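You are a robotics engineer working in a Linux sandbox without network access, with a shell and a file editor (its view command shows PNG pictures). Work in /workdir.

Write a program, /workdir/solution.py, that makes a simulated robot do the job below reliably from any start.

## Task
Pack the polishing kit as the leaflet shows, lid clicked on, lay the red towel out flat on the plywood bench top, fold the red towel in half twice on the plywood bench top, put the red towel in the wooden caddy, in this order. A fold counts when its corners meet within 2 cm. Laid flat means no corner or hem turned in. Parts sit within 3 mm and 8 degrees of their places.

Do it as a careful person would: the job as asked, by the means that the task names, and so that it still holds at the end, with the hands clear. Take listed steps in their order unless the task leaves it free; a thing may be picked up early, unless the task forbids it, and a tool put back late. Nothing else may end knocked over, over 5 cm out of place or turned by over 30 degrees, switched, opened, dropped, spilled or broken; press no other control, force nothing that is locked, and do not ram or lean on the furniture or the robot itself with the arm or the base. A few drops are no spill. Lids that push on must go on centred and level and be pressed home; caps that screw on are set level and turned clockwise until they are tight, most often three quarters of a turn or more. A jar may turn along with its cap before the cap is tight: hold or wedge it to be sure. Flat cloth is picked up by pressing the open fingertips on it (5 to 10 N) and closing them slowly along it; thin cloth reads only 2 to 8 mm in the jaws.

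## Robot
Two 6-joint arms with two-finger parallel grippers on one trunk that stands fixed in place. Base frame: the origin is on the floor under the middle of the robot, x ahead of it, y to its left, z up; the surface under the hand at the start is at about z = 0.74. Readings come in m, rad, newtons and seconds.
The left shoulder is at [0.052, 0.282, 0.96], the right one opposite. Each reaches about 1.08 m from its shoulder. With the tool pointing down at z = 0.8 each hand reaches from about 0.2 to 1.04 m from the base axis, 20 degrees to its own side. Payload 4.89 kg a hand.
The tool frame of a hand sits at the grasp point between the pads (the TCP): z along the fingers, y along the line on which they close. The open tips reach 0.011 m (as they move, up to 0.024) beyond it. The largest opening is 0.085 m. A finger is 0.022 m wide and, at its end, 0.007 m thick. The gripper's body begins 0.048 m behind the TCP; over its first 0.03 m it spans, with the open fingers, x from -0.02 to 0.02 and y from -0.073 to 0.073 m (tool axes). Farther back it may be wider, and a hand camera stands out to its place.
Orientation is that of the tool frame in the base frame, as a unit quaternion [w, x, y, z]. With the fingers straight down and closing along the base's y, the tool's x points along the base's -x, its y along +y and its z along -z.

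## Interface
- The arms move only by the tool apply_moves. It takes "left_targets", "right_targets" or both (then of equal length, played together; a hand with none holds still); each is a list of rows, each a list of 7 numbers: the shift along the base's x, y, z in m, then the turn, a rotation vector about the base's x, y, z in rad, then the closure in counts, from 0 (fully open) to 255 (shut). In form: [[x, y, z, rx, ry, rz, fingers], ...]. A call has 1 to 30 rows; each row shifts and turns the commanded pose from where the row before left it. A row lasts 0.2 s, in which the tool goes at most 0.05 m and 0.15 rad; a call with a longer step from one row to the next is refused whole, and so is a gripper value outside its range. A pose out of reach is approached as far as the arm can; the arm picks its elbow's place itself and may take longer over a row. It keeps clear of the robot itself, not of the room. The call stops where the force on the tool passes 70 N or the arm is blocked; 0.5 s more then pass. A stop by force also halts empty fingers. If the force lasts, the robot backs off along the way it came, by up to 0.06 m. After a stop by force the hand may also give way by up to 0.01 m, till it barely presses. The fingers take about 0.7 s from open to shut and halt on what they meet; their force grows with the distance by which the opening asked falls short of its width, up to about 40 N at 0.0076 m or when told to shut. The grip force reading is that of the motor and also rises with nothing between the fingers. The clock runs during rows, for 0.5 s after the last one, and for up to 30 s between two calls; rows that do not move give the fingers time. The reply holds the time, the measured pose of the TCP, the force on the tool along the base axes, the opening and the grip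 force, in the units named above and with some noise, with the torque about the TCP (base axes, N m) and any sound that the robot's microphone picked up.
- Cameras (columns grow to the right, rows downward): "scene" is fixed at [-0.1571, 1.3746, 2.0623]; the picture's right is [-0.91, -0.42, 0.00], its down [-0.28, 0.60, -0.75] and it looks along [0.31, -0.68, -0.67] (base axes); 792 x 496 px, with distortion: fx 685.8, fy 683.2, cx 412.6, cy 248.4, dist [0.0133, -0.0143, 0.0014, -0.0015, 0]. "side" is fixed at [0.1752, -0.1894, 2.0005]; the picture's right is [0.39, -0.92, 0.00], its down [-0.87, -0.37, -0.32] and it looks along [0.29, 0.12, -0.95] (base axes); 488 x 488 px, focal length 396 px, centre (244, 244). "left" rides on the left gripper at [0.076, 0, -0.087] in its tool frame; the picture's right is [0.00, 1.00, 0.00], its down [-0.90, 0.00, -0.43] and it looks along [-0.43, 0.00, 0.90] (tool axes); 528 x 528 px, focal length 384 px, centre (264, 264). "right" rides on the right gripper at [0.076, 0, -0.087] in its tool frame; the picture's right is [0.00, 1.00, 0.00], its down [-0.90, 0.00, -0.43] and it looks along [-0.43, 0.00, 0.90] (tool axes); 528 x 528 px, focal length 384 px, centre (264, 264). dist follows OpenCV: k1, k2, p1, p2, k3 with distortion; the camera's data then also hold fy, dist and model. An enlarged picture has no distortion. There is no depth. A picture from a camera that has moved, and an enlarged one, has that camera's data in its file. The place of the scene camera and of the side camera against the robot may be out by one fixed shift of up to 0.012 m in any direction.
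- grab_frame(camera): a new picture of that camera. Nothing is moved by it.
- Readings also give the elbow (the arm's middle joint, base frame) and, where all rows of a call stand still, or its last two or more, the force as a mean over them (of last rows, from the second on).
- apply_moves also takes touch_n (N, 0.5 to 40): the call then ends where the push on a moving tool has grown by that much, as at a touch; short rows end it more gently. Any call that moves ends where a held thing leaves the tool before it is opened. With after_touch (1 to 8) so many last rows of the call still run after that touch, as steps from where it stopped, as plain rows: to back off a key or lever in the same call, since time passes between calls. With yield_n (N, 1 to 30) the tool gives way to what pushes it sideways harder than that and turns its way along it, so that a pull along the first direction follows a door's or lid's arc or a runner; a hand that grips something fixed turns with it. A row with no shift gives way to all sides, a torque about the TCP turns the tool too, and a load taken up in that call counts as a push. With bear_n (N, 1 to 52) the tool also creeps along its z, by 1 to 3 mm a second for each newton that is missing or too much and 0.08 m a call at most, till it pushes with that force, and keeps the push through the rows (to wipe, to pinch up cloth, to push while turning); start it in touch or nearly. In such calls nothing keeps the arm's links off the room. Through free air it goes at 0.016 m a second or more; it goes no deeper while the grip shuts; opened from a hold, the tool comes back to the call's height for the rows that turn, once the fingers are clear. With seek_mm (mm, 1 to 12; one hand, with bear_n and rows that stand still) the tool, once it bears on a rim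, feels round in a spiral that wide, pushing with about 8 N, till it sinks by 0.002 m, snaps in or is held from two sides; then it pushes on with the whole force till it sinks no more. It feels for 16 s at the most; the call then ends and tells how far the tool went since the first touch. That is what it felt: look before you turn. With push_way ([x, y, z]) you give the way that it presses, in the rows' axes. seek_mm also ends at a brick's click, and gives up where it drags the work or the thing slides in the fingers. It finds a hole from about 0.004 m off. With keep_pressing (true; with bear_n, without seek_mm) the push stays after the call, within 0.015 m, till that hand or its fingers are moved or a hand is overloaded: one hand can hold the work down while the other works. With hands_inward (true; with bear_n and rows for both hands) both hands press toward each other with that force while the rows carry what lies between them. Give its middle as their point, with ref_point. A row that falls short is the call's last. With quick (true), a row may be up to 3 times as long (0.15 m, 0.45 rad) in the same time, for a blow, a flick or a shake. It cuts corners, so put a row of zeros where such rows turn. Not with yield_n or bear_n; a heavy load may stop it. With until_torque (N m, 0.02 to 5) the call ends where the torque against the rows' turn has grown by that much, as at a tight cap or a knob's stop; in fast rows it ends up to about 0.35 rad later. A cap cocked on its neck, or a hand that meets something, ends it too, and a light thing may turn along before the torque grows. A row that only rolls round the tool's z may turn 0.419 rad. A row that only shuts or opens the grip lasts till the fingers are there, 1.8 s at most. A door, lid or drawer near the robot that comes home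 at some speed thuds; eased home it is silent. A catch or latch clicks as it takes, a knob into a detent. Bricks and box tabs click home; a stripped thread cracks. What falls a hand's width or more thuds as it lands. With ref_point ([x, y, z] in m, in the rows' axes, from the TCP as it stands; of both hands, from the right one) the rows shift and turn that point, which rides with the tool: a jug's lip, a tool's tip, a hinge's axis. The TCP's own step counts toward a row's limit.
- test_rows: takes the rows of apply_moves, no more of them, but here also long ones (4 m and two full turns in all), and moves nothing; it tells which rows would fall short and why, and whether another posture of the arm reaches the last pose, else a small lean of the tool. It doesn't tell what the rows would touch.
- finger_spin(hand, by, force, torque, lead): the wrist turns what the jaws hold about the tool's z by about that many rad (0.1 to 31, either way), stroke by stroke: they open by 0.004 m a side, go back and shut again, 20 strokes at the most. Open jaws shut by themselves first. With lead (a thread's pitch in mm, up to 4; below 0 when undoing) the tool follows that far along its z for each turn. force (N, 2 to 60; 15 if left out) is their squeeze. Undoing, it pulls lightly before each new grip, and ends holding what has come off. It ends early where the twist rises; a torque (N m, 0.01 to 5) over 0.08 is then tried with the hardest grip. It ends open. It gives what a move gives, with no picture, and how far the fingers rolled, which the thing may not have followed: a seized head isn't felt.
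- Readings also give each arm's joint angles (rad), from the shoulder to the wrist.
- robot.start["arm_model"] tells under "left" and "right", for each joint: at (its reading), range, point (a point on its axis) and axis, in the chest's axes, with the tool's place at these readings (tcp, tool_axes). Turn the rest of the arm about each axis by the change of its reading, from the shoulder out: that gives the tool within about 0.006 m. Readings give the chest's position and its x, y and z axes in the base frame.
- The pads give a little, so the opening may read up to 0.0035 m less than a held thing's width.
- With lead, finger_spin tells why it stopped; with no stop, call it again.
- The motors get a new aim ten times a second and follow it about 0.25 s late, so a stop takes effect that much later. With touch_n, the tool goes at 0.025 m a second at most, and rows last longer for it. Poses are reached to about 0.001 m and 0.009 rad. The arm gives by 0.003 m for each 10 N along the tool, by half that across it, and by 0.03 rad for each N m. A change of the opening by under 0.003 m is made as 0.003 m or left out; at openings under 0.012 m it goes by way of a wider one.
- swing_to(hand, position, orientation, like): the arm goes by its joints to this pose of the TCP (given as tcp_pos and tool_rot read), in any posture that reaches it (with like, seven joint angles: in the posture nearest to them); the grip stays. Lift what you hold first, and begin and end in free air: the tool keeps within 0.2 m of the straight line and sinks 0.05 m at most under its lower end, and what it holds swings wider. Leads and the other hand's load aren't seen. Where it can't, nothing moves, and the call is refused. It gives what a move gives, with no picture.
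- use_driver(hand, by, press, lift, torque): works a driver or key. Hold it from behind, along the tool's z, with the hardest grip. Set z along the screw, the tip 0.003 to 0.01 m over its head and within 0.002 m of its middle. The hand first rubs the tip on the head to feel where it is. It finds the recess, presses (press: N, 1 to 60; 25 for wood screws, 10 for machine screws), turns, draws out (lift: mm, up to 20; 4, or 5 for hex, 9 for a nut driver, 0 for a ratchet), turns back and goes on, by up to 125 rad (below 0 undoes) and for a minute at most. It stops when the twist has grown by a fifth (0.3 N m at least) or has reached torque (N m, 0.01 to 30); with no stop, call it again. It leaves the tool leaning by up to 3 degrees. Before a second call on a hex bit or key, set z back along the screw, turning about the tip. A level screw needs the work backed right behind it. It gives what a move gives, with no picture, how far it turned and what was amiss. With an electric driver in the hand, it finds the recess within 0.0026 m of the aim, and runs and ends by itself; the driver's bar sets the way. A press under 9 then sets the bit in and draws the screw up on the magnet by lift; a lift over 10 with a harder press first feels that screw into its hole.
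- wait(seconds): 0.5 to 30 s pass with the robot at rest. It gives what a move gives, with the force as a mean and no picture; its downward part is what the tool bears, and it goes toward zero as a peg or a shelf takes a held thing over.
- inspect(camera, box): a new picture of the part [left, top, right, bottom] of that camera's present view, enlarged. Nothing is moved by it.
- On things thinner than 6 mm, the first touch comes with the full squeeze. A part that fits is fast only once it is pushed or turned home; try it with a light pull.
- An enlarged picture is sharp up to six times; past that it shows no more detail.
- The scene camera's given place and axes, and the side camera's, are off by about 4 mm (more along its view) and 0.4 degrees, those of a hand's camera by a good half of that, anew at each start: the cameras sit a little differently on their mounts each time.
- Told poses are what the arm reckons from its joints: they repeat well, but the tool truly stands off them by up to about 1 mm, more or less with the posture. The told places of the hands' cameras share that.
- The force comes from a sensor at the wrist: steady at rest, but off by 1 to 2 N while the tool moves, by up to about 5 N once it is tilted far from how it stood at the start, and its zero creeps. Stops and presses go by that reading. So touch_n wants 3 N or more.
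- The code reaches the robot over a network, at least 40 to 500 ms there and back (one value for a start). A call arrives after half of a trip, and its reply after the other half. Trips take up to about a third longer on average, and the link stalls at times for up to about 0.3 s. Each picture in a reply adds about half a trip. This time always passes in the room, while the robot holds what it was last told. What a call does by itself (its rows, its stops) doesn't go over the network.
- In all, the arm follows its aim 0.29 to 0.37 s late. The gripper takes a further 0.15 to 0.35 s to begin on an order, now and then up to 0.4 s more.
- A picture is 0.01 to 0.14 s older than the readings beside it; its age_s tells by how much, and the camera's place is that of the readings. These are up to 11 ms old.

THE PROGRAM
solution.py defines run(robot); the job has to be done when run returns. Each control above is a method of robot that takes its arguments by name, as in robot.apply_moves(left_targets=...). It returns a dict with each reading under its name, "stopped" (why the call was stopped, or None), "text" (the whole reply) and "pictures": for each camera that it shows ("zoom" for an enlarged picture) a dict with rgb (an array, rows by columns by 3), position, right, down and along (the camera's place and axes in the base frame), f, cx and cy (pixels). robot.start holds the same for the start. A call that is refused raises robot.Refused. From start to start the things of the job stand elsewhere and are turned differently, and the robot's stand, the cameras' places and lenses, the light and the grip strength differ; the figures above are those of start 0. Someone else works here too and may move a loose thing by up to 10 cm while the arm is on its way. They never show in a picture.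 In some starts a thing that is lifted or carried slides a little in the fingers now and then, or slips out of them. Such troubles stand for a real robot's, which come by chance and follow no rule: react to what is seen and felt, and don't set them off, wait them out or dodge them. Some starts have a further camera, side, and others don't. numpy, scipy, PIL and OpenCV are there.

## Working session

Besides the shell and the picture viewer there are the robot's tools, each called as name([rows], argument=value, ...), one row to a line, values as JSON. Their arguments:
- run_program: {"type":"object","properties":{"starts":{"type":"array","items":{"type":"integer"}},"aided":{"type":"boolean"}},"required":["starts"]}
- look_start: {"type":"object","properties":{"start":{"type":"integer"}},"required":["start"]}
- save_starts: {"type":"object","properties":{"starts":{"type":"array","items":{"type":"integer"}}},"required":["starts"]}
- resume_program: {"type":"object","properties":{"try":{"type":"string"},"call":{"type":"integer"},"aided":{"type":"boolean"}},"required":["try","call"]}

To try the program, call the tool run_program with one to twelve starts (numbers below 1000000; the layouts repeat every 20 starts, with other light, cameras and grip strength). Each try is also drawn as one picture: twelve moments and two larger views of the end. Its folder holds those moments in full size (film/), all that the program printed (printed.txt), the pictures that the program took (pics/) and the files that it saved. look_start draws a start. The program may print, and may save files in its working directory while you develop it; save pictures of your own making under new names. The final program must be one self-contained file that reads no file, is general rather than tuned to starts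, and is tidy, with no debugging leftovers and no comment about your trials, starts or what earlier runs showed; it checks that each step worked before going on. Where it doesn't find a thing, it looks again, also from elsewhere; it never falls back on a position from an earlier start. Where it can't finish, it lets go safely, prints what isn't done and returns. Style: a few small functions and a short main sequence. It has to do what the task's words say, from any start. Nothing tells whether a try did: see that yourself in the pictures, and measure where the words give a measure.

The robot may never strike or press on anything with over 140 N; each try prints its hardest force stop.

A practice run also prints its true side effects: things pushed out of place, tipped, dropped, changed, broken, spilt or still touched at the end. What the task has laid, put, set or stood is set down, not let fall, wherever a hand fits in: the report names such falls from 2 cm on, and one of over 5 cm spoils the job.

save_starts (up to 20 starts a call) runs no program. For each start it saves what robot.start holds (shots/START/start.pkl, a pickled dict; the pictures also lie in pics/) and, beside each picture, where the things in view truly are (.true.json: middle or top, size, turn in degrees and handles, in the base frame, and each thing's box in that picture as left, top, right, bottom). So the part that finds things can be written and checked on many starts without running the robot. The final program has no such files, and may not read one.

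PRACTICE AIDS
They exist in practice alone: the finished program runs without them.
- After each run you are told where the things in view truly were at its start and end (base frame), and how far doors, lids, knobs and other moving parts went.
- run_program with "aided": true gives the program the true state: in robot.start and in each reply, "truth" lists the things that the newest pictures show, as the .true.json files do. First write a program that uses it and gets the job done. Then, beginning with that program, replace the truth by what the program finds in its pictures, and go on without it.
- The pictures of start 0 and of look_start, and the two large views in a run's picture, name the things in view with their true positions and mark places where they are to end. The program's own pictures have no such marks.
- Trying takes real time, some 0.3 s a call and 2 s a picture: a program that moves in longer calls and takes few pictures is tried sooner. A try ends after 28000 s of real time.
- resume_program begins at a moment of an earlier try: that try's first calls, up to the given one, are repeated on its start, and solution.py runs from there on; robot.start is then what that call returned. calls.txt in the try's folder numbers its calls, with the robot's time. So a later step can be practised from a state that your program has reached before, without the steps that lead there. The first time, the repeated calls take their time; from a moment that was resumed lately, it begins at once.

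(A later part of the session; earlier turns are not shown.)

```bash
cd /workdir; cat > tools.py <<'EOF'
import json,pickle,numpy as np,cv2
def truth(s):
    T={}
    for c in ['scene','side','left','right']:
        try:
            for t in json.load(open(f'/workdir/shots/{s}/pics/000_{c}.true.json'))['things']:
                T[t['name']+('_top' if 'top' in t else '')]=t
        except FileNotFoundError: pass
    return T
def start(s): return pickle.load(open(f'/workdir/shots/{s}/start.pkl','rb'))
EOF
python3 -c "
from tools import *
S=260
W=np.full((5*330,4*440,3),255,np.uint8)
for s in range(20):
    T=truth(s)
    im=np.full((330,440,3),255,np.uint8)
    P=lambda p:(int(200-p[1]*S),int(330-(p[0]-0.05)*S))
    def rect(c,sz,yaw,col):
        a=np.radians(yaw);u=np.array([np.cos(a),np.sin(a)]);v=np.array([-u[1],u[0]])
        pts=[np.array(c[:2])+i*u*sz[0]/2+j*v*sz[1]/2 for i,j in[(1,1),(1,-1),(-1,-1),(-1,1)]]
        cv2.polylines(im,[np.array([P(p) for p in pts])],True,col,1)
    for k,t in T.items():
        if 'towel' in k:
            oc=np.array(t['own_corners']);c=np.array(t['corners'])
            for p in oc: cv2.circle(im,P(p),3,(0,0,255),-1)
            a,b=oc[1,:2],oc[3,:2];m=(a+b)/2;d=(b-a)/2;n=np.array([-d[1],d[0]])
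            cv2.polylines(im,[np.array([P(p) for p in (a,m+n,b,m-n)])],True,(0,0,255),1)
            print(s,'diag %.3f'%np.linalg.norm(a-b),'ang %.0f'%np.degrees(np.arctan2(d[1],d[0])),[np.round([(oc[i,:2]-m)@d/np.linalg.norm(d),(oc[i,:2]-m)@n/np.linalg.norm(d)],3).tolist() for i in (0,2)],t['top_z'],T['plywood bench top_top']['top'],T['wooden caddy']['centre'],T['wooden caddy']['yaw'],T.get('leaflet',{}).get('centre'),T.get('leaflet',{}).get('yaw'))
        elif t['size'][0]<0.1: cv2.circle(im,P(t['centre']),int(t['size'][0]/2*S),(0,100,0),1)
        else: rect(t.get('centre',t.get('top')),t['size'],t['yaw'],(100,50,0))
    cv2.putText(im,str(s),(5,20),0,0.7,(0,0,0),2)
    for y in (0.42,-0.42): cv2.circle(im,P((0.06,y)),6,(255,0,0),-1)
    W[(s//4)*330:(s//4+1)*330,(s%4)*440:(s%4+1)*440]=im
cv2.imwrite('tmp/layouts.png',W)
"
cat > solution.py <<'EOF'
import numpy as np, pickle
from scipy.spatial.transform import Rotation as R
def run(robot):
    s = robot.start
    def go(hand, p, rot, grip=0):
        nonlocal s
        p0 = np.array(s[hand+'_tcp_pos']); q = s[hand+'_tool_rot']
        r0 = R.from_quat([*q[1:], q[0]])
        rv = (rot*r0.inv()).as_rotvec(); d = np.array(p)-p0
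        n = int(max(np.linalg.norm(d)/0.045, np.linalg.norm(rv)/0.14))+1
        s = robot.apply_moves(**{hand+'_targets': [[*(d/n), *(rv/n), grip]]*n})
        print(s['text'], list(s['pictures']))
    down = R.from_quat([0,1,0,0])
    go('left', [0.5, 0.4, 1.05], down)
    go('right', [0.66, -0.10, 1.03], R.from_rotvec([0,-0.55,0])*down)
    r = robot.grab_frame(camera='right'); print(r['text'], list(r))
    for box in ([0,0,528,528],[40,60,290,310],[240,60,490,310],[40,200,290,450],[240,200,490,450]):
        r = robot.inspect(camera='right', box=box)
        print({k:(v if k!='rgb' else v.shape) for k,v in r['pictures']['zoom'].items()})
    print(r['text'])
EOF
```

```text
0 diag 0.461 ang 52 [[-0.048, 0.02], [0.032, 0.034]] 0.765 [0.69, 0.015, 0.74] [0.595, -0.324, 0.755] -96.0 [0.907, -0.102, 0.873] -88.0
1 diag 0.462 ang 50 [[-0.048, 0.02], [0.032, 0.034]] 0.765 [0.79, -0.035, 0.74] [0.749, -0.358, 0.755] -2.0 None None
2 diag 0.461 ang 52 [[-0.048, 0.02], [0.032, 0.034]] 0.765 [0.79, 0.015, 0.74] [0.619, -0.336, 0.755] 6.0 None None
3 diag 0.462 ang 54 [[-0.049, 0.019], [0.032, 0.033]] 0.765 [0.84, 0.015, 0.74] [0.713, -0.333, 0.755] 12.0 [1.055, -0.151, 0.873] -94.0
4 diag 0.462 ang 44 [[-0.048, 0.019], [0.032, 0.034]] 0.765 [0.84, 0.015, 0.74] [0.716, -0.373, 0.755] -19.0 None None
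5 diag 0.461 ang 38 [[-0.048, 0.02], [0.032, 0.033]] 0.765 [0.89, -0.135, 0.74] [0.76, -0.482, 0.755] 88.0 None None
6 diag 0.460 ang 64 [[-0.048, 0.019], [0.031, 0.034]] 0.765 [0.89, -0.085, 0.74] [0.752, -0.422, 0.755] 88.0 None None
7 diag 0.462 ang 46 [[-0.048, 0.02], [0.032, 0.034]] 0.765 [0.84, 0.015, 0.74] [0.691, -0.268, 0.755] -91.0 None None
8 diag 0.461 ang 43 [[-0.047, 0.019], [0.033, 0.034]] 0.766 [0.84, 0.015, 0.74] [0.721, -0.292, 0.755] 104.0 None None
9 diag 0.461 ang 40 [[-0.048, 0.019], [0.032, 0.034]] 0.765 [0.89, -0.085, 0.74] [0.824, -0.503, 0.755] 8.0 None None
10 diag 0.461 ang 72 [[-0.049, 0.019], [0.032, 0.033]] 0.765 [0.69, 0.015, 0.74] [0.634, -0.356, 0.755] 8.0 [0.907, -0.124, 0.873] -94.0
11 diag 0.461 ang 36 [[-0.047, 0.019], [0.032, 0.033]] 0.765 [0.79, 0.015, 0.74] [0.684, -0.364, 0.755] -31.0 None None
12 diag 0.462 ang 54 [[-0.048, 0.02], [0.032, 0.034]] 0.765 [0.84, -0.035, 0.74] [0.763, -0.422, 0.755] -11.0 None None
13 diag 0.461 ang 66 [[-0.048, 0.019], [0.032, 0.034]] 0.765 [0.84, -0.035, 0.74] [0.678, -0.313, 0.755] -90.0 None None
14 diag 0.461 ang 39 [[-0.048, 0.02], [0.032, 0.033]] 0.765 [0.69, 0.015, 0.74] [0.575, -0.339, 0.755] -116.0 None None
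15 diag 0.461 ang 60 [[-0.047, 0.019], [0.033, 0.034]] 0.765 [0.84, -0.035, 0.74] [0.723, -0.358, 0.755] -103.0 None None
16 diag 0.462 ang 65 [[-0.048, 0.02], [0.032, 0.034]] 0.765 [0.69, 0.015, 0.74] [0.583, -0.327, 0.755] -122.0 [0.898, -0.193, 0.873] -92.0
17 diag 0.461 ang 61 [[-0.047, 0.02], [0.032, 0.033]] 0.765 [0.79, 0.015, 0.74] [0.683, -0.376, 0.755] 18.0 None None
18 diag 0.463 ang 42 [[-0.046, 0.019], [0.033, 0.034]] 0.765 [0.89, -0.085, 0.74] [0.805, -0.442, 0.755] 3.0 [1.079, -0.296, 0.873] -87.0
19 diag 0.461 ang 36 [[-0.048, 0.02], [0.032, 0.033]] 0.765 [0.79, 0.015, 0.74] [0.667, -0.376, 0.755] 23.0 [1.001, -0.209, 0.873] -96.0
```

View /workdir/tmp/layouts.png

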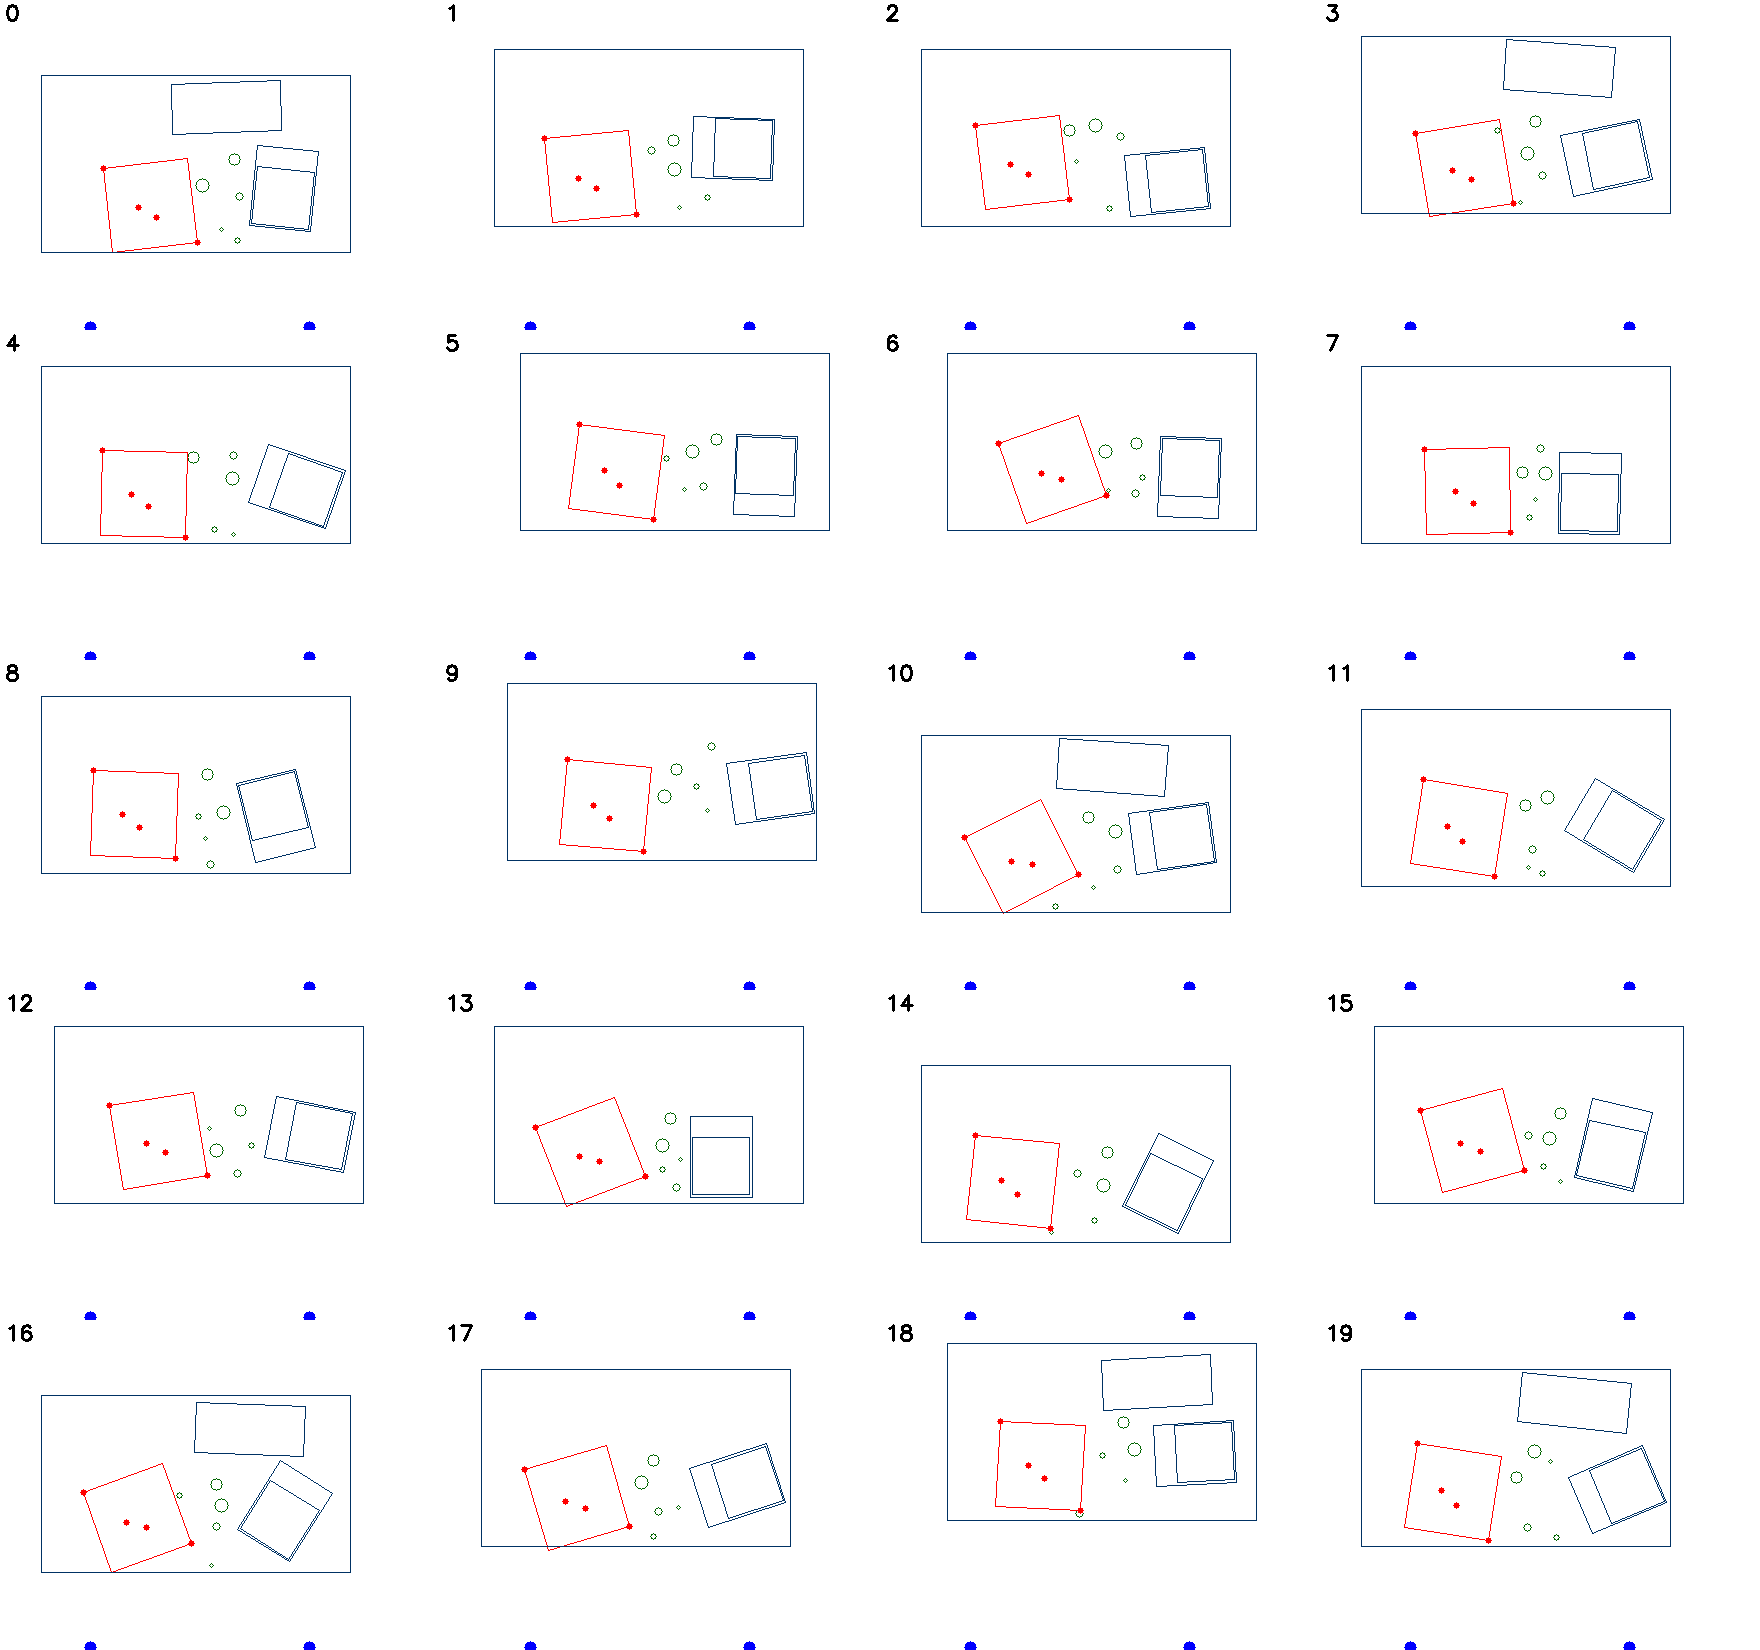

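run_program(starts=[0])

```text
start 0: the program ran to its end; ended at 4 s after 8 calls; force stops 0; side effects: none; picture: runs/002_start0/film.png
truly, at the start (base frame, m): wooden caddy middle [0.595, -0.324, 0.755], turned -96.0 degrees; wax tin middle [0.707, -0.134, 0.755], turned -45.0 degrees; round waxing brush middle [0.563, -0.15, 0.776], turned -95.0 degrees; phial of polish middle [0.395, -0.145, 0.776], turned -18.0 degrees; carnauba stick middle [0.437, -0.082, 0.765], turned 133.0 degrees; tin lid middle [0.604, -0.01, 0.745], turned 83.0 degrees; red towel middle [0.523, 0.196, 0.744], its own corners [[0.484, 0.167, 0.742], [0.386, 0.011, 0.741], [0.522, 0.238, 0.742], [0.672, 0.373, 0.741]], 68% lying open; plywood bench top top [0.69, 0.015, 0.74], turned -90.0 degrees; wooden caddy top [0.559, -0.32, 0.745], turned -96.0 degrees; leaflet middle [0.907, -0.102, 0.873], turned -88.0 degrees
truly, at the end (base frame, m): wooden caddy middle [0.595, -0.324, 0.755], turned -96.0 degrees; wax tin middle [0.707, -0.134, 0.755], turned -45.0 degrees; round waxing brush middle [0.563, -0.15, 0.776], turned -95.0 degrees; phial of polish middle [0.395, -0.145, 0.776], turned -18.0 degrees; carnauba stick middle [0.437, -0.082, 0.765], turned 133.0 degrees; tin lid middle [0.604, -0.01, 0.745], turned 83.0 degrees; red towel middle [0.523, 0.196, 0.744], its own corners [[0.484, 0.167, 0.742], [0.386, 0.011, 0.741], [0.522, 0.238, 0.742], [0.672, 0.373, 0.741]], 68% lying open; plywood bench top top [0.69, 0.015, 0.74], turned -90.0 degrees; wooden caddy top [0.559, -0.32, 0.745], turned -96.0 degrees; leaflet middle [0.907, -0.102, 0.873], turned -88.0 degrees
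, 0.0]
right_grip_width: 0.0852
right_grip_force: 0.0
right_joint angles: [-0.051, 0.22, 0.0, 1.578, 1.798, 1.571, -0.052]
right_elbow: [0.1531, -0.4179, 1.3749]
left joints allow a turn about the tool's z of: [2.793, -3.316]
chest position: [0.0, 0.0001, 0.96]
chest axes: [[1.0, 0.0001, -0.0001], [-0.0001, 1.0, 0.0], [0.0001, 0.0, 1.0]] []
time: 3.3
left_tcp_pos: [0.5001, 0.3998, 1.0498]
left_tool_rot: [0.0, 0.0, 1.0, 0.0]
left_force: [0.9, -0.6, -0.7]
left_torque: [0.06, 0.11, -0.02]
left_grip_width: 0.0852
left_grip_force: 0.0
left_joint angles: [-0.262, -0.147, 0.0, 1.946, 1.798, 1.571, -0.262]
left_elbow: [0.002, 0.397, 1.38]
right_tcp_pos: [0.6595, -0.0999, 1.0304]
right_tool_rot: [0.27, 0.003, 0.963, -0.002]
right_force: [1.3, 0.2, 1.0]
right_torque: [-0.02, 0.24, 0.0]
right_grip_width: 0.0852
right_grip_force: 0.0
right_joint angles: [0.36, 0.288, 0.0, 1.759, 2.564, 1.758, 0.314]
right_elbow: [0.171, -0.3711, 1.3669]
right joints allow a turn about the tool's z of: [2.618, -3.316]
chest position: [0.0, 0.0001, 0.96]
chest axes: [[1.0, 0.0, -0.0001], [0.0, 1.0, 0.0], [0.0001, 0.0, 1.0]] []
taken ['stopped', 'text', 'taken', 'pictures']
{'position': array([ 0.5494, -0.0988,  1.0651]), 'right': array([ 4.6e-03,  1.0e+00, -3.0e-04]), 'down': array([ 0.5462, -0.0023,  0.8377]), 'along': array([ 0.8377, -0.004 , -0.5462]), 'f': 384.5, 'cx': 264.0, 'cy': 264.0, 'age_s': 0.038, 'rgb': (528, 528, 3)}
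{'position': array([ 0.5493, -0.099 ,  1.0651]), 'right': array([4.3e-03, 1.0e+00, 2.0e-04]), 'down': array([ 0.546 , -0.0025,  0.8378]), 'along': array([ 0.8378, -0.0034, -0.546 ]), 'f': 812.1, 'cx': 473.1, 'cy': 430.8, 'age_s': 0.051, 'rgb': (528, 528, 3)}
{'position': array([ 0.5494, -0.0993,  1.0649]), 'right': array([3.8e-03, 1.0e+00, 8.0e-04]), 'down': array([ 0.5456, -0.0028,  0.8381]), 'along': array([ 0.838 , -0.0028, -0.5456]), 'f': 812.1, 'cx': 50.7, 'cy': 430.8, 'age_s': 0.021, 'rgb': (528, 528, 3)}
{'position': array([ 0.5494, -0.0992,  1.0649]), 'right': array([3.6e-03, 1.0e+00, 9.0e-04]), 'down': array([ 0.5456, -0.0028,  0.8381]), 'along': array([ 0.8381, -0.0026, -0.5456]), 'f': 812.1, 'cx': 473.1, 'cy': 135.2, 'age_s': 0.025, 'rgb': (528, 528, 3)}
{'position': array([ 0.5494, -0.0992,  1.0649]), 'right': array([0.0036, 1.    , 0.001 ]), 'down': array([ 0.5455, -0.0028,  0.8381]), 'along': array([ 0.8381, -0.0025, -0.5455]), 'f': 812.1, 'cx': 50.7, 'cy': 135.2, 'age_s': 0.028, 'rgb': (528, 528, 3)}
2.11 times; it has an f, cx and cy of its own
```

```bash
cd /workdir; ls -R runs/002_start0; cat runs/002_start0/calls.txt; python3 -c "
from PIL import Image
import glob
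fs=sorted(glob.glob('runs/002_start0/pics/*zoom*.png'))
W=Image.new('RGB',(1056,1056))
for i,f in enumerate(fs[1:5]): W.paste(Image.open(f),((i%2)*528,(i//2)*528))
W.save('tmp/leaf.png')
"
```

```text
runs/002_start0:
calls.txt
film
film.png
pics
printed.txt
solution.py

runs/002_start0/film:
00_0s.png
01_0s.png
02_0s.png
03_0s.png
04_0s.png
05_0s.png
06_4s.png
07_4s.png
08_4s.png
09_4s.png
10_4s.png
11_4s.png

runs/002_start0/pics:
000_left.json
000_left.png
000_right.json
000_right.png
000_scene.json
000_scene.png
000_side.json
000_side.png
003_right.json
003_right.png
004_zoom.json
004_zoom.png
005_zoom.json
005_zoom.png
006_zoom.json
006_zoom.png
007_zoom.json
007_zoom.png
008_zoom.json
008_zoom.png
1 1.6 s apply_moves
2 3.3 s apply_moves
3 3.3 s grab_frame
4 3.4 s inspect
5 3.5 s inspect
6 3.5 s inspect
7 3.6 s inspect
8 3.7 s inspect
```

View /workdir/tmp/leaf.png

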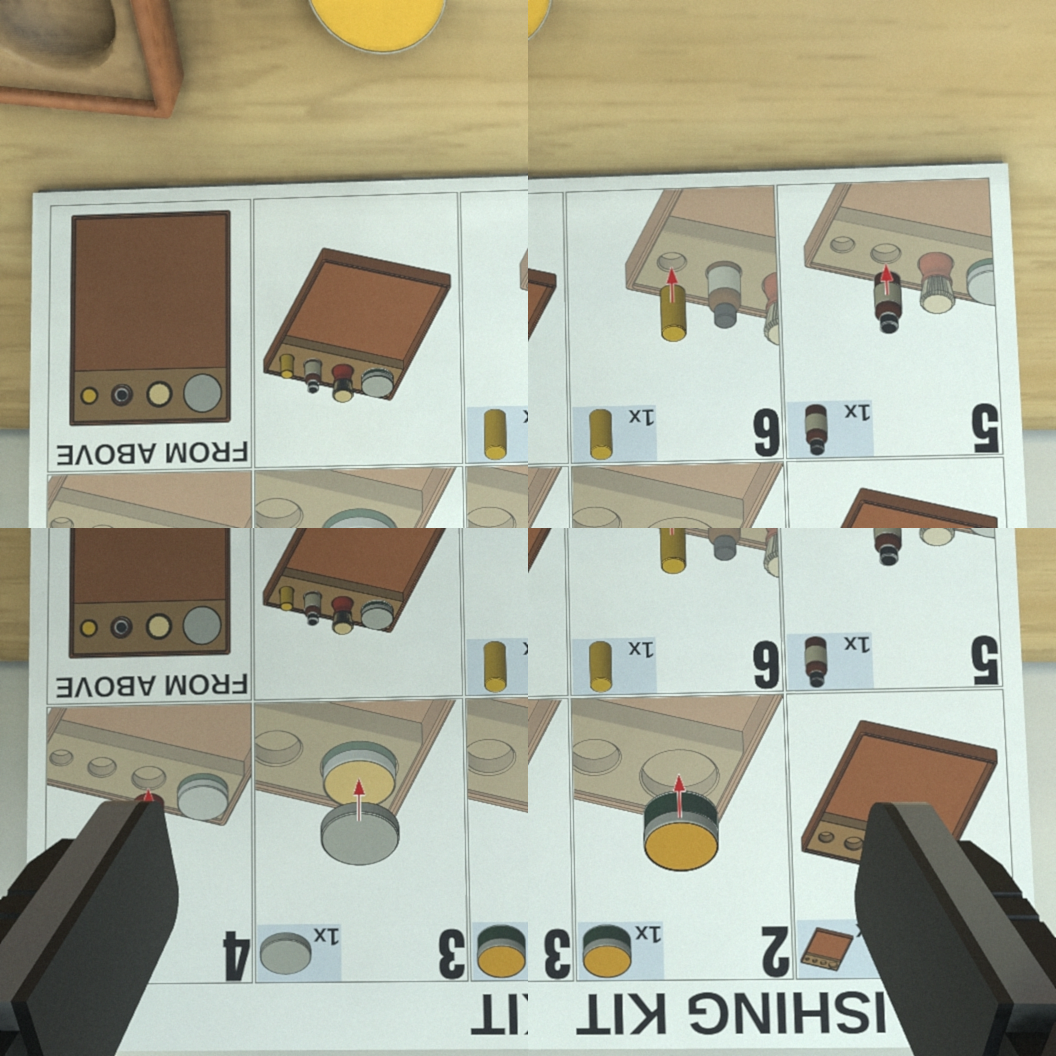

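```bash
cd /workdir; cat > lib0.py <<'EOF'
import numpy as np, pickle, cv2, time
from scipy.spatial.transform import Rotation as R
np.set_printoptions(precision=4, suppress=True, linewidth=150)
DOWN = R.from_quat([0,1,0,0])
Z0 = 0.74
def pose(yaw, pitch=0., roll=0.):
    # pitch>0: fingers point back towards the camera side (camera looks more straight down)
    return R.from_rotvec([0,0,yaw])*R.from_rotvec([roll,0,0])*R.from_rotvec([0,pitch,0])*DOWN
def reach(w):
    return 0.011+np.sqrt(0.0575**2-(0.037-(0.085-w)/2)**2)-0.044
def counts(w): return float(np.clip(255*(1-w/0.085),0,255))
class Rig:
    def __init__(s, robot):
        s.r=robot; s.s=robot.start; s.grip={h:(0 if s.s[h+'_grip_width']>0.08 else 255) for h in('left','right')}
        s.cmd={}; s.sync('left'); s.sync('right'); s.n=0
    def pos(s,h): return np.array(s.s[h+'_tcp_pos'])
    def rot(s,h):
        q=s.s[h+'_tool_rot']; return R.from_quat([*q[1:],q[0]])
    def sync(s,h): s.cmd[h]=(s.pos(h),s.rot(h))
    def show(s,h,tag=''):
        print(f"[{s.n}] t={s.s['time']} {tag} {h} p={s.pos(h)} cmd={s.cmd[h][0]} F={s.s[h+'_force']} T={s.s[h+'_torque']} w={s.s[h+'_grip_width']} gf={s.s[h+'_grip_force']} stop={s.s['stopped']}", [l for l in s.s['text'].split('\n') if not l.startswith(('left','right','chest','time'))])
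    def call(s,**kw):
        s.s=s.r.apply_moves(**kw); s.n+=1; return s.s
    def path(s,paths,step=0.045,turn=0.14,grip=None,hold=0,tag='',**kw):
        """paths: {hand:[(p,rot or None),...]}"""
        rows={h:[] for h in paths}; g0=dict(s.grip)
        for i in range(len(next(iter(paths.values())))):
            d={}
            for h in paths:
                p,r=paths[h][i]; p=s.cmd[h][0] if p is None else np.array(p,float); r=s.cmd[h][1] if r is None else r
                d[h]=(p-s.cmd[h][0],(r*s.cmd[h][1].inv()).as_rotvec()); s.cmd[h]=(p,r)
            n=int(max(max(np.linalg.norm(a)/step,np.linalg.norm(b)/turn) for a,b in d.values())-1e-9)+1
            for h in paths: rows[h]+=[[*(d[h][0]/n),*(d[h][1]/n)]]*n
        for h in paths:
            rows[h]+=[[0.]*6]*hold
            if grip is not None: s.grip[h]=grip
            rows[h]=[[float(x) for x in r]+[s.grip[h]] for r in rows[h]]
        N=len(rows[h])
        for i in range(0,N,30):
            s.call(**{h+'_targets':rows[h][i:i+30] for h in paths},**kw)
            if s.s['stopped']: break
        if s.s['stopped'] or 'bear_n' in kw:
            for h in paths: s.sync(h)
        for h in paths: s.show(h,tag)
    def go(s,h,p=None,r=None,**kw): s.path({h:[(p,r)]},**kw)
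    def by(s,h,d,**kw): s.go(h,s.cmd[h][0]+d,**kw)
    def fingers(s,hs,g,n=1,tag='grip',**kw):
        hs=[hs] if isinstance(hs,str) else hs
        s.call(**{h+'_targets':[[0.]*6+[float(s.grip[h]+(g-s.grip[h])*(i+1)/n)] for i in range(n)] for h in hs},**kw)
        for h in hs:
            s.grip[h]=g
            if 'bear_n' in kw: s.sync(h)
            s.show(h,tag)
    def pic(s,cam):
        r=s.r.grab_frame(camera=cam); s.n+=1; s.truth=r.get('truth'); return r['pictures'][cam]
    def zoom(s,cam,box):
        r=s.r.inspect(camera=cam,box=[int(b) for b in box]); s.n+=1; s.truth=r.get('truth'); return r['pictures']['zoom']
    def zoom_at(s,cam,p,size):
        c=s.r.start['pictures'][cam]; u,v=project(c,p); h=size/np.linalg.norm(np.array(p)-c['position'])*c['f']/2
        H,W=c['rgb'].shape[:2]
        return s.zoom(cam,[max(u-h,0),max(v-h,0),min(u+h,W),min(v+h,H)])
    def look(s,h,xy,height=0.4,yaw=0.,pitch=0.445,**kw):
        r=pose(yaw,pitch); along=r.apply([-0.43,0,0.903]); c=np.array([xy[0],xy[1],Z0])-along*height/-along[2]
        s.go(h,c-r.apply([0.076,0,-0.087]),r,hold=1,**kw); return s.pic(h)
def project(c,p):
    d=np.asarray(p)-c['position']; z=d@c['along']
    return np.stack([c['cx']+c['f']*(d@c['right'])/z, c['cy']+c.get('fy',c['f'])*(d@c['down'])/z],-1)
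def thing(truth,name):
    truth=truth['things'] if isinstance(truth,dict) else truth
    return next((t for t in truth if t['name']==name and 'centre' in t),None)
def towel(g,tag=''):
    t=thing(g.truth,'red towel'); print('TOWEL',tag,t and {k:t[k] for k in t if k not in('name','box')}); return t
def unit(v): v=np.asarray(v,float); return v/np.linalg.norm(v)
def wrap(a,p=np.pi): return (a+p/2)%p-p/2
EOF
cat > exp.py <<'EOF'
def run(robot):
    g=Rig(robot); g.truth=robot.start['truth']; t=towel(g)
    oc=np.array(t['own_corners']); m=(oc[1]+oc[3])[:2]/2; d=unit((oc[3]-oc[1])[:2]); n=np.array([-d[1],d[0]])
    g.look('left',m,0.45)
    g.zoom('left',[100,100,428,428])
    # far flap
    tip=oc[2,:2]; out=unit(m-0.23*n-tip)
    p=tip+0.025*out
    yaw=wrap(np.arctan2(out[1],out[0]))
    w=0.03
    g.go('left',[*p,0.80],pose(yaw),grip=counts(w)); g.pic('left')
    g.go('left',[*p,0.755],touch_n=3,step=0.004); g.pic('left')
    g.fingers('left',255,n=10,bear_n=5); g.pic('left')
    g.by('left',[0,0,0.04],step=0.01); g.pic('left'); g.zoom_at('scene',[*p,0.76],0.5); towel(g)
    g.by('left',[*(out*0.06),0.04],step=0.02); g.pic('left'); g.zoom_at('scene',[*p,0.76],0.5); towel(g)
    g.by('left',[*(out*0.1),0.0],step=0.02); g.pic('left'); g.zoom_at('scene',[*p,0.76],0.5); towel(g)
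EOF
cat lib0.py exp.py > solution.py
cat > sheet.py <<'EOF'
import sys,glob
from PIL import Image,ImageDraw
# usage: sheet.py rundir pattern cols size [from [to]]
run=sorted(glob.glob(f'/workdir/runs/{sys.argv[1]}*'))[-1]
pats=sys.argv[2].split(','); cols=int(sys.argv[3]); sz=int(sys.argv[4])
lo=int(sys.argv[5]) if len(sys.argv)>5 else 1; hi=int(sys.argv[6]) if len(sys.argv)>6 else 9999
fs=sorted(f for p in pats for f in glob.glob(f'{run}/pics/*{p}*.png') if lo<=int(f.split('/')[-1].split('_')[0])<=hi)
W=Image.new('RGB',(cols*sz,sz*((len(fs)+cols-1)//cols)))
for i,f in enumerate(fs):
    im=Image.open(f).convert('RGB'); im.thumbnail((sz,sz)); ImageDraw.Draw(im).text((3,3),f.split('/')[-1][:-4],fill=(0,255,255)); W.paste(im,((i%cols)*sz,(i//cols)*sz))
W.save('/workdir/tmp/sheet.png'); print(run,len(fs),W.size)
EOF
```

```text
(no output)
```

run_program(starts=[1], aided=true)

```text
start 1: the program ran to its end; ended at 22 s after 18 calls; force stops 0; side effects: shop towel is still touched; picture: runs/003_start1/film.png
truly, at the start (base frame, m): wooden caddy middle [0.749, -0.358, 0.755], turned -2.0 degrees; wax tin middle [0.777, -0.127, 0.755], turned -88.0 degrees; round waxing brush middle [0.739, -0.043, 0.776], turned 24.0 degrees; phial of polish middle [0.561, -0.261, 0.776], turned -47.0 degrees; carnauba stick middle [0.521, -0.15, 0.765], turned 50.0 degrees; tin lid middle [0.668, -0.132, 0.745], turned -139.0 degrees; red towel middle [0.634, 0.195, 0.744], its own corners [[0.594, 0.167, 0.742], [0.493, 0.013, 0.741], [0.634, 0.237, 0.742], [0.787, 0.369, 0.741]], 68% lying open; plywood bench top top [0.79, -0.035, 0.74], turned -90.0 degrees; wooden caddy top [0.748, -0.395, 0.745], turned -2.0 degrees
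truly, at the end (base frame, m): wooden caddy middle [0.749, -0.358, 0.755], turned -2.0 degrees; wax tin middle [0.777, -0.127, 0.755], turned -88.0 degrees; round waxing brush middle [0.739, -0.043, 0.776], turned 24.0 degrees; phial of polish middle [0.561, -0.261, 0.776], turned -47.0 degrees; carnauba stick middle [0.521, -0.15, 0.765], turned 50.0 degrees; tin lid middle [0.668, -0.132, 0.745], turned -139.0 degrees; red towel middle [0.736, 0.11, 0.766], its own corners [[0.701, 0.099, 0.777], [0.562, 0.034, 0.741], [0.744, 0.122, 0.83], [0.785, 0.241, 0.741]], 44% lying open; plywood bench top top [0.79, -0.035, 0.74], turned -90.0 degrees; wooden caddy top [0.748, -0.395, 0.745], turned -2.0 degrees; leaflet middle [1.002, -0.187, 0.873], turned -87.0 degrees
TOWEL  {'centre': [0.634, 0.195, 0.744], 'corners': [[0.48, 0.205, 0.748], [0.493, 0.013, 0.741], [0.797, 0.219, 0.748], [0.787, 0.369, 0.741]], 'top_z': 0.765, 'own_corners': [[0.594, 0.167, 0.742], [0.493, 0.013, 0.741], [0.634, 0.237, 0.742], [0.787, 0.369, 0.741]], 'lies_open': 0.68}
[1] t=1.8  left p=[0.6719 0.1911 1.0792] cmd=[0.6714 0.191  1.0788] F=[-0.1, 0.1, 1.4] T=[-0.02, -0.14, -0.03] w=0.0851 gf=0.0 stop=None []
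[4] t=5.1  left p=[0.6517 0.2186 0.8008] cmd=[0.6512 0.2189 0.8   ] F=[-0.3, -0.7, 0.5] T=[0.08, -0.03, -0.01] w=0.0301 gf=0.2 stop=None []
[6] t=8.7  left p=[0.6513 0.2187 0.766 ] cmd=[0.6513 0.2187 0.766 ] F=[-0.4, -0.3, 2.2] T=[0.04, -0.04, 0.0] w=0.0301 gf=0.2 stop=stopped in row 11 (left hand): the force on the tool changed by as much as was asked; the commanded pose now lies on the row's line, as far along as the tool got ["stopped in row 11 (left hand): the force on the tool changed by as much as was asked; the commanded pose now lies on the row's line, as far along as the tool got"]
[8] t=12.8 grip left p=[0.652  0.2187 0.7666] cmd=[0.652  0.2187 0.7666] F=[-1.1, -0.3, 5.5] T=[0.1, -0.04, 0.03] w=0.0028 gf=43.1 stop=None []
[10] t=15.0  left p=[0.6519 0.2184 0.8053] cmd=[0.652  0.2187 0.8066] F=[-0.2, -0.7, -0.1] T=[0.09, -0.03, 0.02] w=0.0028 gf=42.9 stop=None []
TOWEL  {'centre': [0.638, 0.197, 0.752], 'corners': [[0.491, 0.215, 0.746], [0.509, 0.024, 0.741], [0.784, 0.198, 0.747], [0.779, 0.349, 0.741]], 'top_z': 0.792, 'own_corners': [[0.603, 0.174, 0.754], [0.509, 0.024, 0.741], [0.635, 0.237, 0.79], [0.779, 0.349, 0.741]], 'lies_open': 0.61}
[13] t=17.7  left p=[0.6921 0.1747 0.8452] cmd=[0.6934 0.1753 0.8466] F=[-0.4, -0.4, -0.1] T=[0.05, -0.06, 0.04] w=0.0028 gf=43.1 stop=None []
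TOWEL  {'centre': [0.673, 0.167, 0.767], 'corners': [[0.56, 0.218, 0.743], [0.518, 0.045, 0.741], [0.801, 0.155, 0.752], [0.751, 0.304, 0.741]], 'top_z': 0.831, 'own_corners': [[0.635, 0.152, 0.775], [0.518, 0.045, 0.741], [0.675, 0.194, 0.83], [0.751, 0.304, 0.741]], 'lies_open': 0.47}
[16] t=20.6  left p=[0.7611 0.1027 0.845 ] cmd=[0.7624 0.1029 0.8466] F=[-0.2, -0.4, 0.1] T=[0.05, -0.01, 0.02] w=0.0028 gf=43.0 stop=None []
TOWEL  {'centre': [0.736, 0.11, 0.766], 'corners': [[0.597, 0.122, 0.749], [0.562, 0.034, 0.741], [0.863, 0.099, 0.747], [0.785, 0.241, 0.741]], 'top_z': 0.831, 'own_corners': [[0.701, 0.099, 0.777], [0.562, 0.034, 0.741], [0.744, 0.122, 0.83], [0.785, 0.241, 0.741]], 'lies_open': 0.44}
```

```bash
cd /workdir; cat runs/003*/printed.txt; python3 sheet.py 003 left,zoom 4 400
```

```text
TOWEL  {'centre': [0.634, 0.195, 0.744], 'corners': [[0.48, 0.205, 0.748], [0.493, 0.013, 0.741], [0.797, 0.219, 0.748], [0.787, 0.369, 0.741]], 'top_z': 0.765, 'own_corners': [[0.594, 0.167, 0.742], [0.493, 0.013, 0.741], [0.634, 0.237, 0.742], [0.787, 0.369, 0.741]], 'lies_open': 0.68}
[1] t=1.8  left p=[0.6719 0.1911 1.0792] cmd=[0.6714 0.191  1.0788] F=[-0.1, 0.1, 1.4] T=[-0.02, -0.14, -0.03] w=0.0851 gf=0.0 stop=None []
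[4] t=5.1  left p=[0.6517 0.2186 0.8008] cmd=[0.6512 0.2189 0.8   ] F=[-0.3, -0.7, 0.5] T=[0.08, -0.03, -0.01] w=0.0301 gf=0.2 stop=None []
[6] t=8.7  left p=[0.6513 0.2187 0.766 ] cmd=[0.6513 0.2187 0.766 ] F=[-0.4, -0.3, 2.2] T=[0.04, -0.04, 0.0] w=0.0301 gf=0.2 stop=stopped in row 11 (left hand): the force on the tool changed by as much as was asked; the commanded pose now lies on the row's line, as far along as the tool got ["stopped in row 11 (left hand): the force on the tool changed by as much as was asked; the commanded pose now lies on the row's line, as far along as the tool got"]
[8] t=12.8 grip left p=[0.652  0.2187 0.7666] cmd=[0.652  0.2187 0.7666] F=[-1.1, -0.3, 5.5] T=[0.1, -0.04, 0.03] w=0.0028 gf=43.1 stop=None []
[10] t=15.0  left p=[0.6519 0.2184 0.8053] cmd=[0.652  0.2187 0.8066] F=[-0.2, -0.7, -0.1] T=[0.09, -0.03, 0.02] w=0.0028 gf=42.9 stop=None []
TOWEL  {'centre': [0.638, 0.197, 0.752], 'corners': [[0.491, 0.215, 0.746], [0.509, 0.024, 0.741], [0.784, 0.198, 0.747], [0.779, 0.349, 0.741]], 'top_z': 0.792, 'own_corners': [[0.603, 0.174, 0.754], [0.509, 0.024, 0.741], [0.635, 0.237, 0.79], [0.779, 0.349, 0.741]], 'lies_open': 0.61}
[13] t=17.7  left p=[0.6921 0.1747 0.8452] cmd=[0.6934 0.1753 0.8466] F=[-0.4, -0.4, -0.1] T=[0.05, -0.06, 0.04] w=0.0028 gf=43.1 stop=None []
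TOWEL  {'centre': [0.673, 0.167, 0.767], 'corners': [[0.56, 0.218, 0.743], [0.518, 0.045, 0.741], [0.801, 0.155, 0.752], [0.751, 0.304, 0.741]], 'top_z': 0.831, 'own_corners': [[0.635, 0.152, 0.775], [0.518, 0.045, 0.741], [0.675, 0.194, 0.83], [0.751, 0.304, 0.741]], 'lies_open': 0.47}
[16] t=20.6  left p=[0.7611 0.1027 0.845 ] cmd=[0.7624 0.1029 0.8466] F=[-0.2, -0.4, 0.1] T=[0.05, -0.01, 0.02] w=0.0028 gf=43.0 stop=None []
TOWEL  {'centre': [0.736, 0.11, 0.766], 'corners': [[0.597, 0.122, 0.749], [0.562, 0.034, 0.741], [0.863, 0.099, 0.747], [0.785, 0.241, 0.741]], 'top_z': 0.831, 'own_corners': [[0.701, 0.099, 0.777], [0.562, 0.034, 0.741], [0.744, 0.122, 0.83], [0.785, 0.241, 0.741]], 'lies_open': 0.44}
/workdir/runs/003_start1 11 (1600, 1200)
```

View /workdir/tmp/sheet.png

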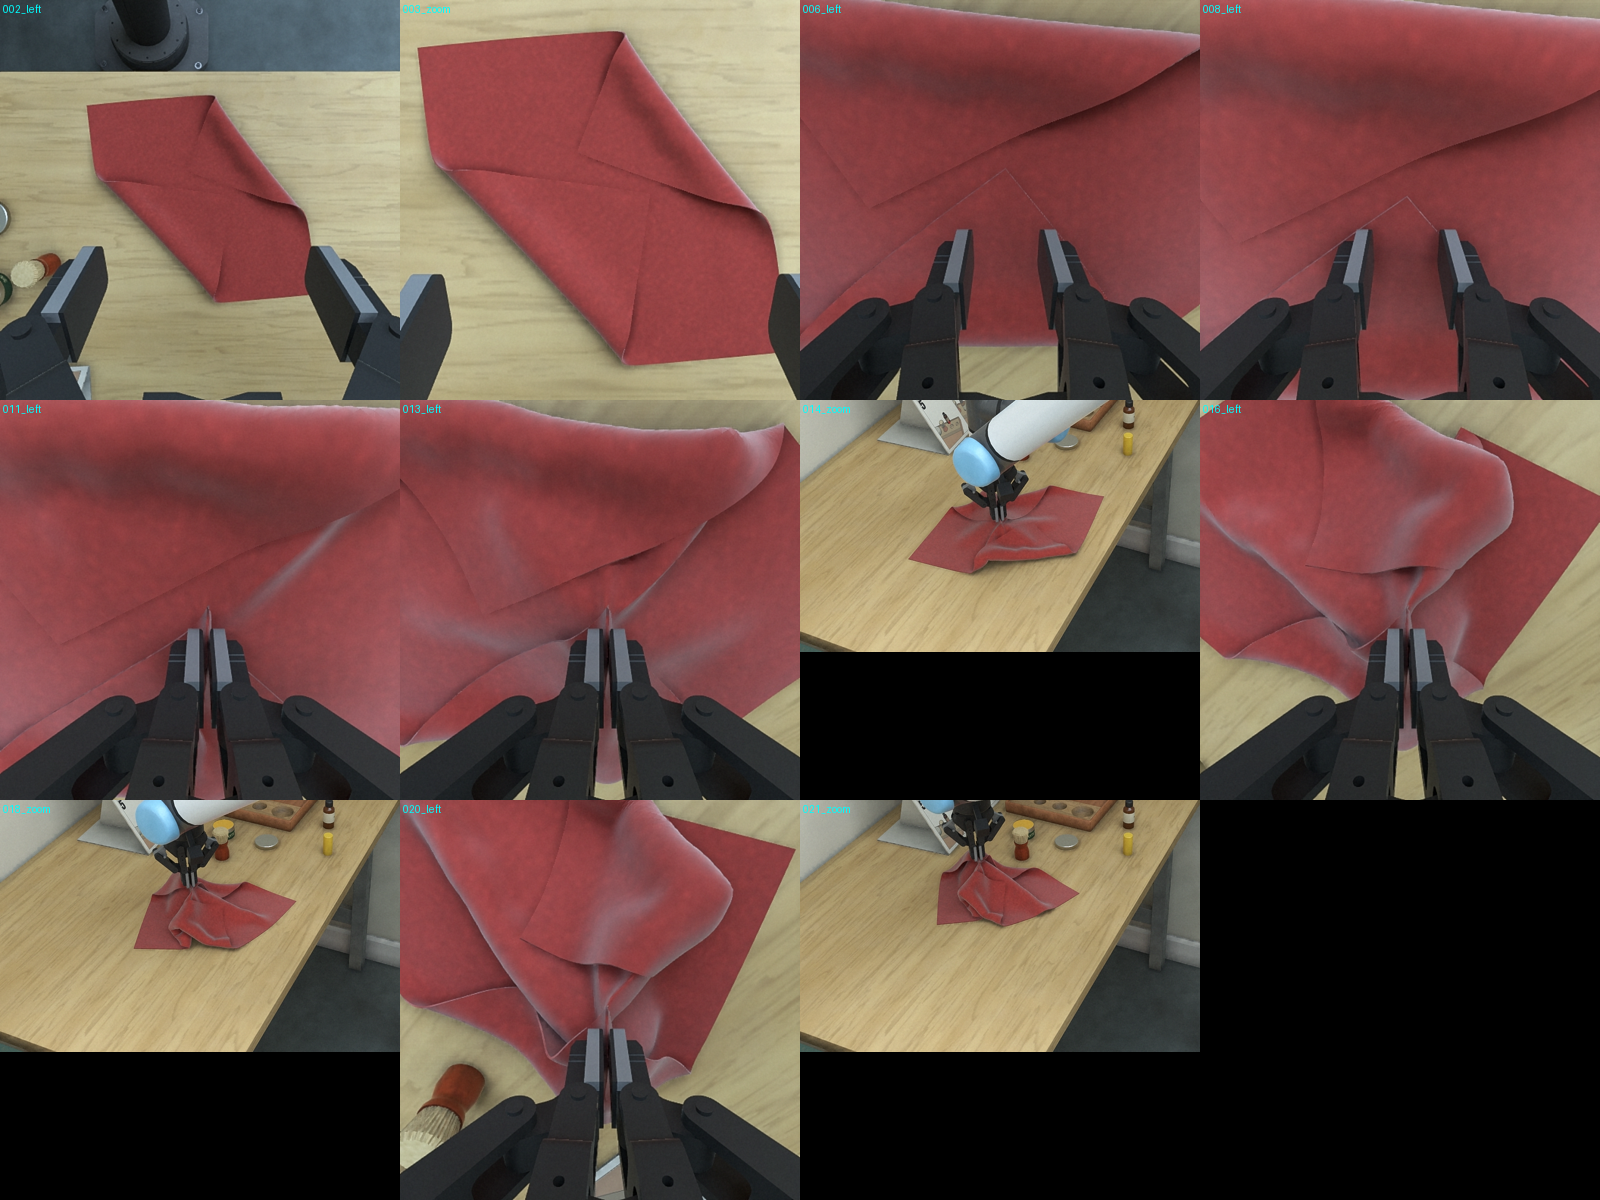

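```bash
cd /workdir; python3 - <<'EOF'
from tools import *
tab=[truth(s)['red towel']['centre'][:2] for s in range(20)]
s=open('lib0.py').read()
s=s.replace('''print(f"[{s.n}] t={s.s['time']} {tag} {h} p={s.pos(h)} cmd={s.cmd[h][0]} F={s.s[h+'_force']} T={s.s[h+'_torque']} w={s.s[h+'_grip_width']} gf={s.s[h+'_grip_force']} stop={s.s['stopped']}", [l for l in s.s['text'].split('\\n') if not l.startswith(('left','right','chest','time'))])''',
'''if tag or s.s['stopped']: print(f"[{s.n}] {tag} {h[0]} p={s.pos(h)} F={s.s[h+'_force']} w={s.s[h+'_grip_width']}", *[l[:110] for l in s.s['text'].split('\\n') if not l.startswith(('left','right','chest','time')) and 'changed by as much' not in l])''')
s=s.replace("{k:t[k] for k in t if k not in('name','box')}","(t['own_corners'],t['lies_open'],t['top_z'])")
s+=f"TAB=np.array({tab})\ndef layout(t): return int(np.argmin(np.linalg.norm(TAB-t['centre'][:2],axis=1)))\n"
s+='''
def frame(zdir,ydir):
    z=unit(zdir); y=unit(np.asarray(ydir)-z*np.dot(ydir,z)); return R.from_matrix(np.stack([np.cross(y,z),y,z],1))
def v3(p,z=0.): return np.array([p[0],p[1],z])
'''
open('lib0.py','w').write(s)
EOF
cat > exp.py <<'EOF'
def run(robot):
    g=Rig(robot); g.truth=robot.start['truth']; t=thing(g.truth,'red towel'); L=layout(t)
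    oc=np.array(t['own_corners']); m=(oc[1]+oc[3])[:2]/2; d=unit((oc[3]-oc[1])[:2]); n=np.array([-d[1],d[0]])
    tip=oc[2,:2]; out=unit(m-0.23*n-tip)
    yaw=wrap(np.arctan2(out[1],out[0]))
    def snap(): g.pic('left'); g.zoom_at('scene',[*m,0.76],0.5); towel(g)
    if L in (1,2):
        p=tip+0.045*out; w=0.025
        g.go('left',[*p,0.78],pose(yaw),grip=counts(w))
        g.go('left',[*p,0.755],touch_n=3,step=0.002,tag='touch')
        if L==1: g.fingers('left',255,n=10,bear_n=5)
        else: g.fingers('left',255,n=10,bear_n=1)
    if L==7:
        p=tip+0.075*out; w=0.045
        g.go('left',[*p,0.80],pose(wrap(yaw+np.pi/2)),grip=counts(w))
        g.go('left',[*p,0.769],step=0.01); snap()
        g.fingers('left',255,n=10)
    if L==8:
        p=tip+0.02*out
        g.go('left',[*p,0.78],pose(yaw),grip=255)
        g.go('left',[*p,0.755],touch_n=3,step=0.002,tag='touch'); 
        g.by('left',v3(out*0.04),step=0.005,bear_n=1.5,tag='drag')
    snap()
    g.by('left',[0,0,0.04],step=0.01); snap()
EOF
cat lib0.py exp.py > solution.py
cat > sheets.py <<'EOF'
import sys,glob
from PIL import Image,ImageDraw
# usage: sheets.py runs(comma) patterns size [lo [hi]] : one row per run
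pats=sys.argv[2].split(','); sz=int(sys.argv[3])
lo=int(sys.argv[4]) if len(sys.argv)>4 else 1; hi=int(sys.argv[5]) if len(sys.argv)>5 else 9999
rows=[]
for r in sys.argv[1].split(','):
  for run in sorted(glob.glob(f'/workdir/runs/{r}*')):
    rows.append((run,sorted(f for p in pats for f in glob.glob(f'{run}/pics/*{p}*.png') if lo<=int(f.split('/')[-1].split('_')[0])<=hi)))
W=Image.new('RGB',(max(len(f) for _,f in rows)*sz,sz*len(rows)))
for j,(run,fs) in enumerate(rows):
  for i,f in enumerate(fs):
    im=Image.open(f).convert('RGB'); im.thumbnail((sz,sz)); ImageDraw.Draw(im).text((3,3),run.split('/')[-1]+' '+f.split('/')[-1][:-4],fill=(0,255,255)); W.paste(im,(i*sz,j*sz))
W.save('/workdir/tmp/sheet.png'); print(W.size)
EOF
```

```text
(no output)
```

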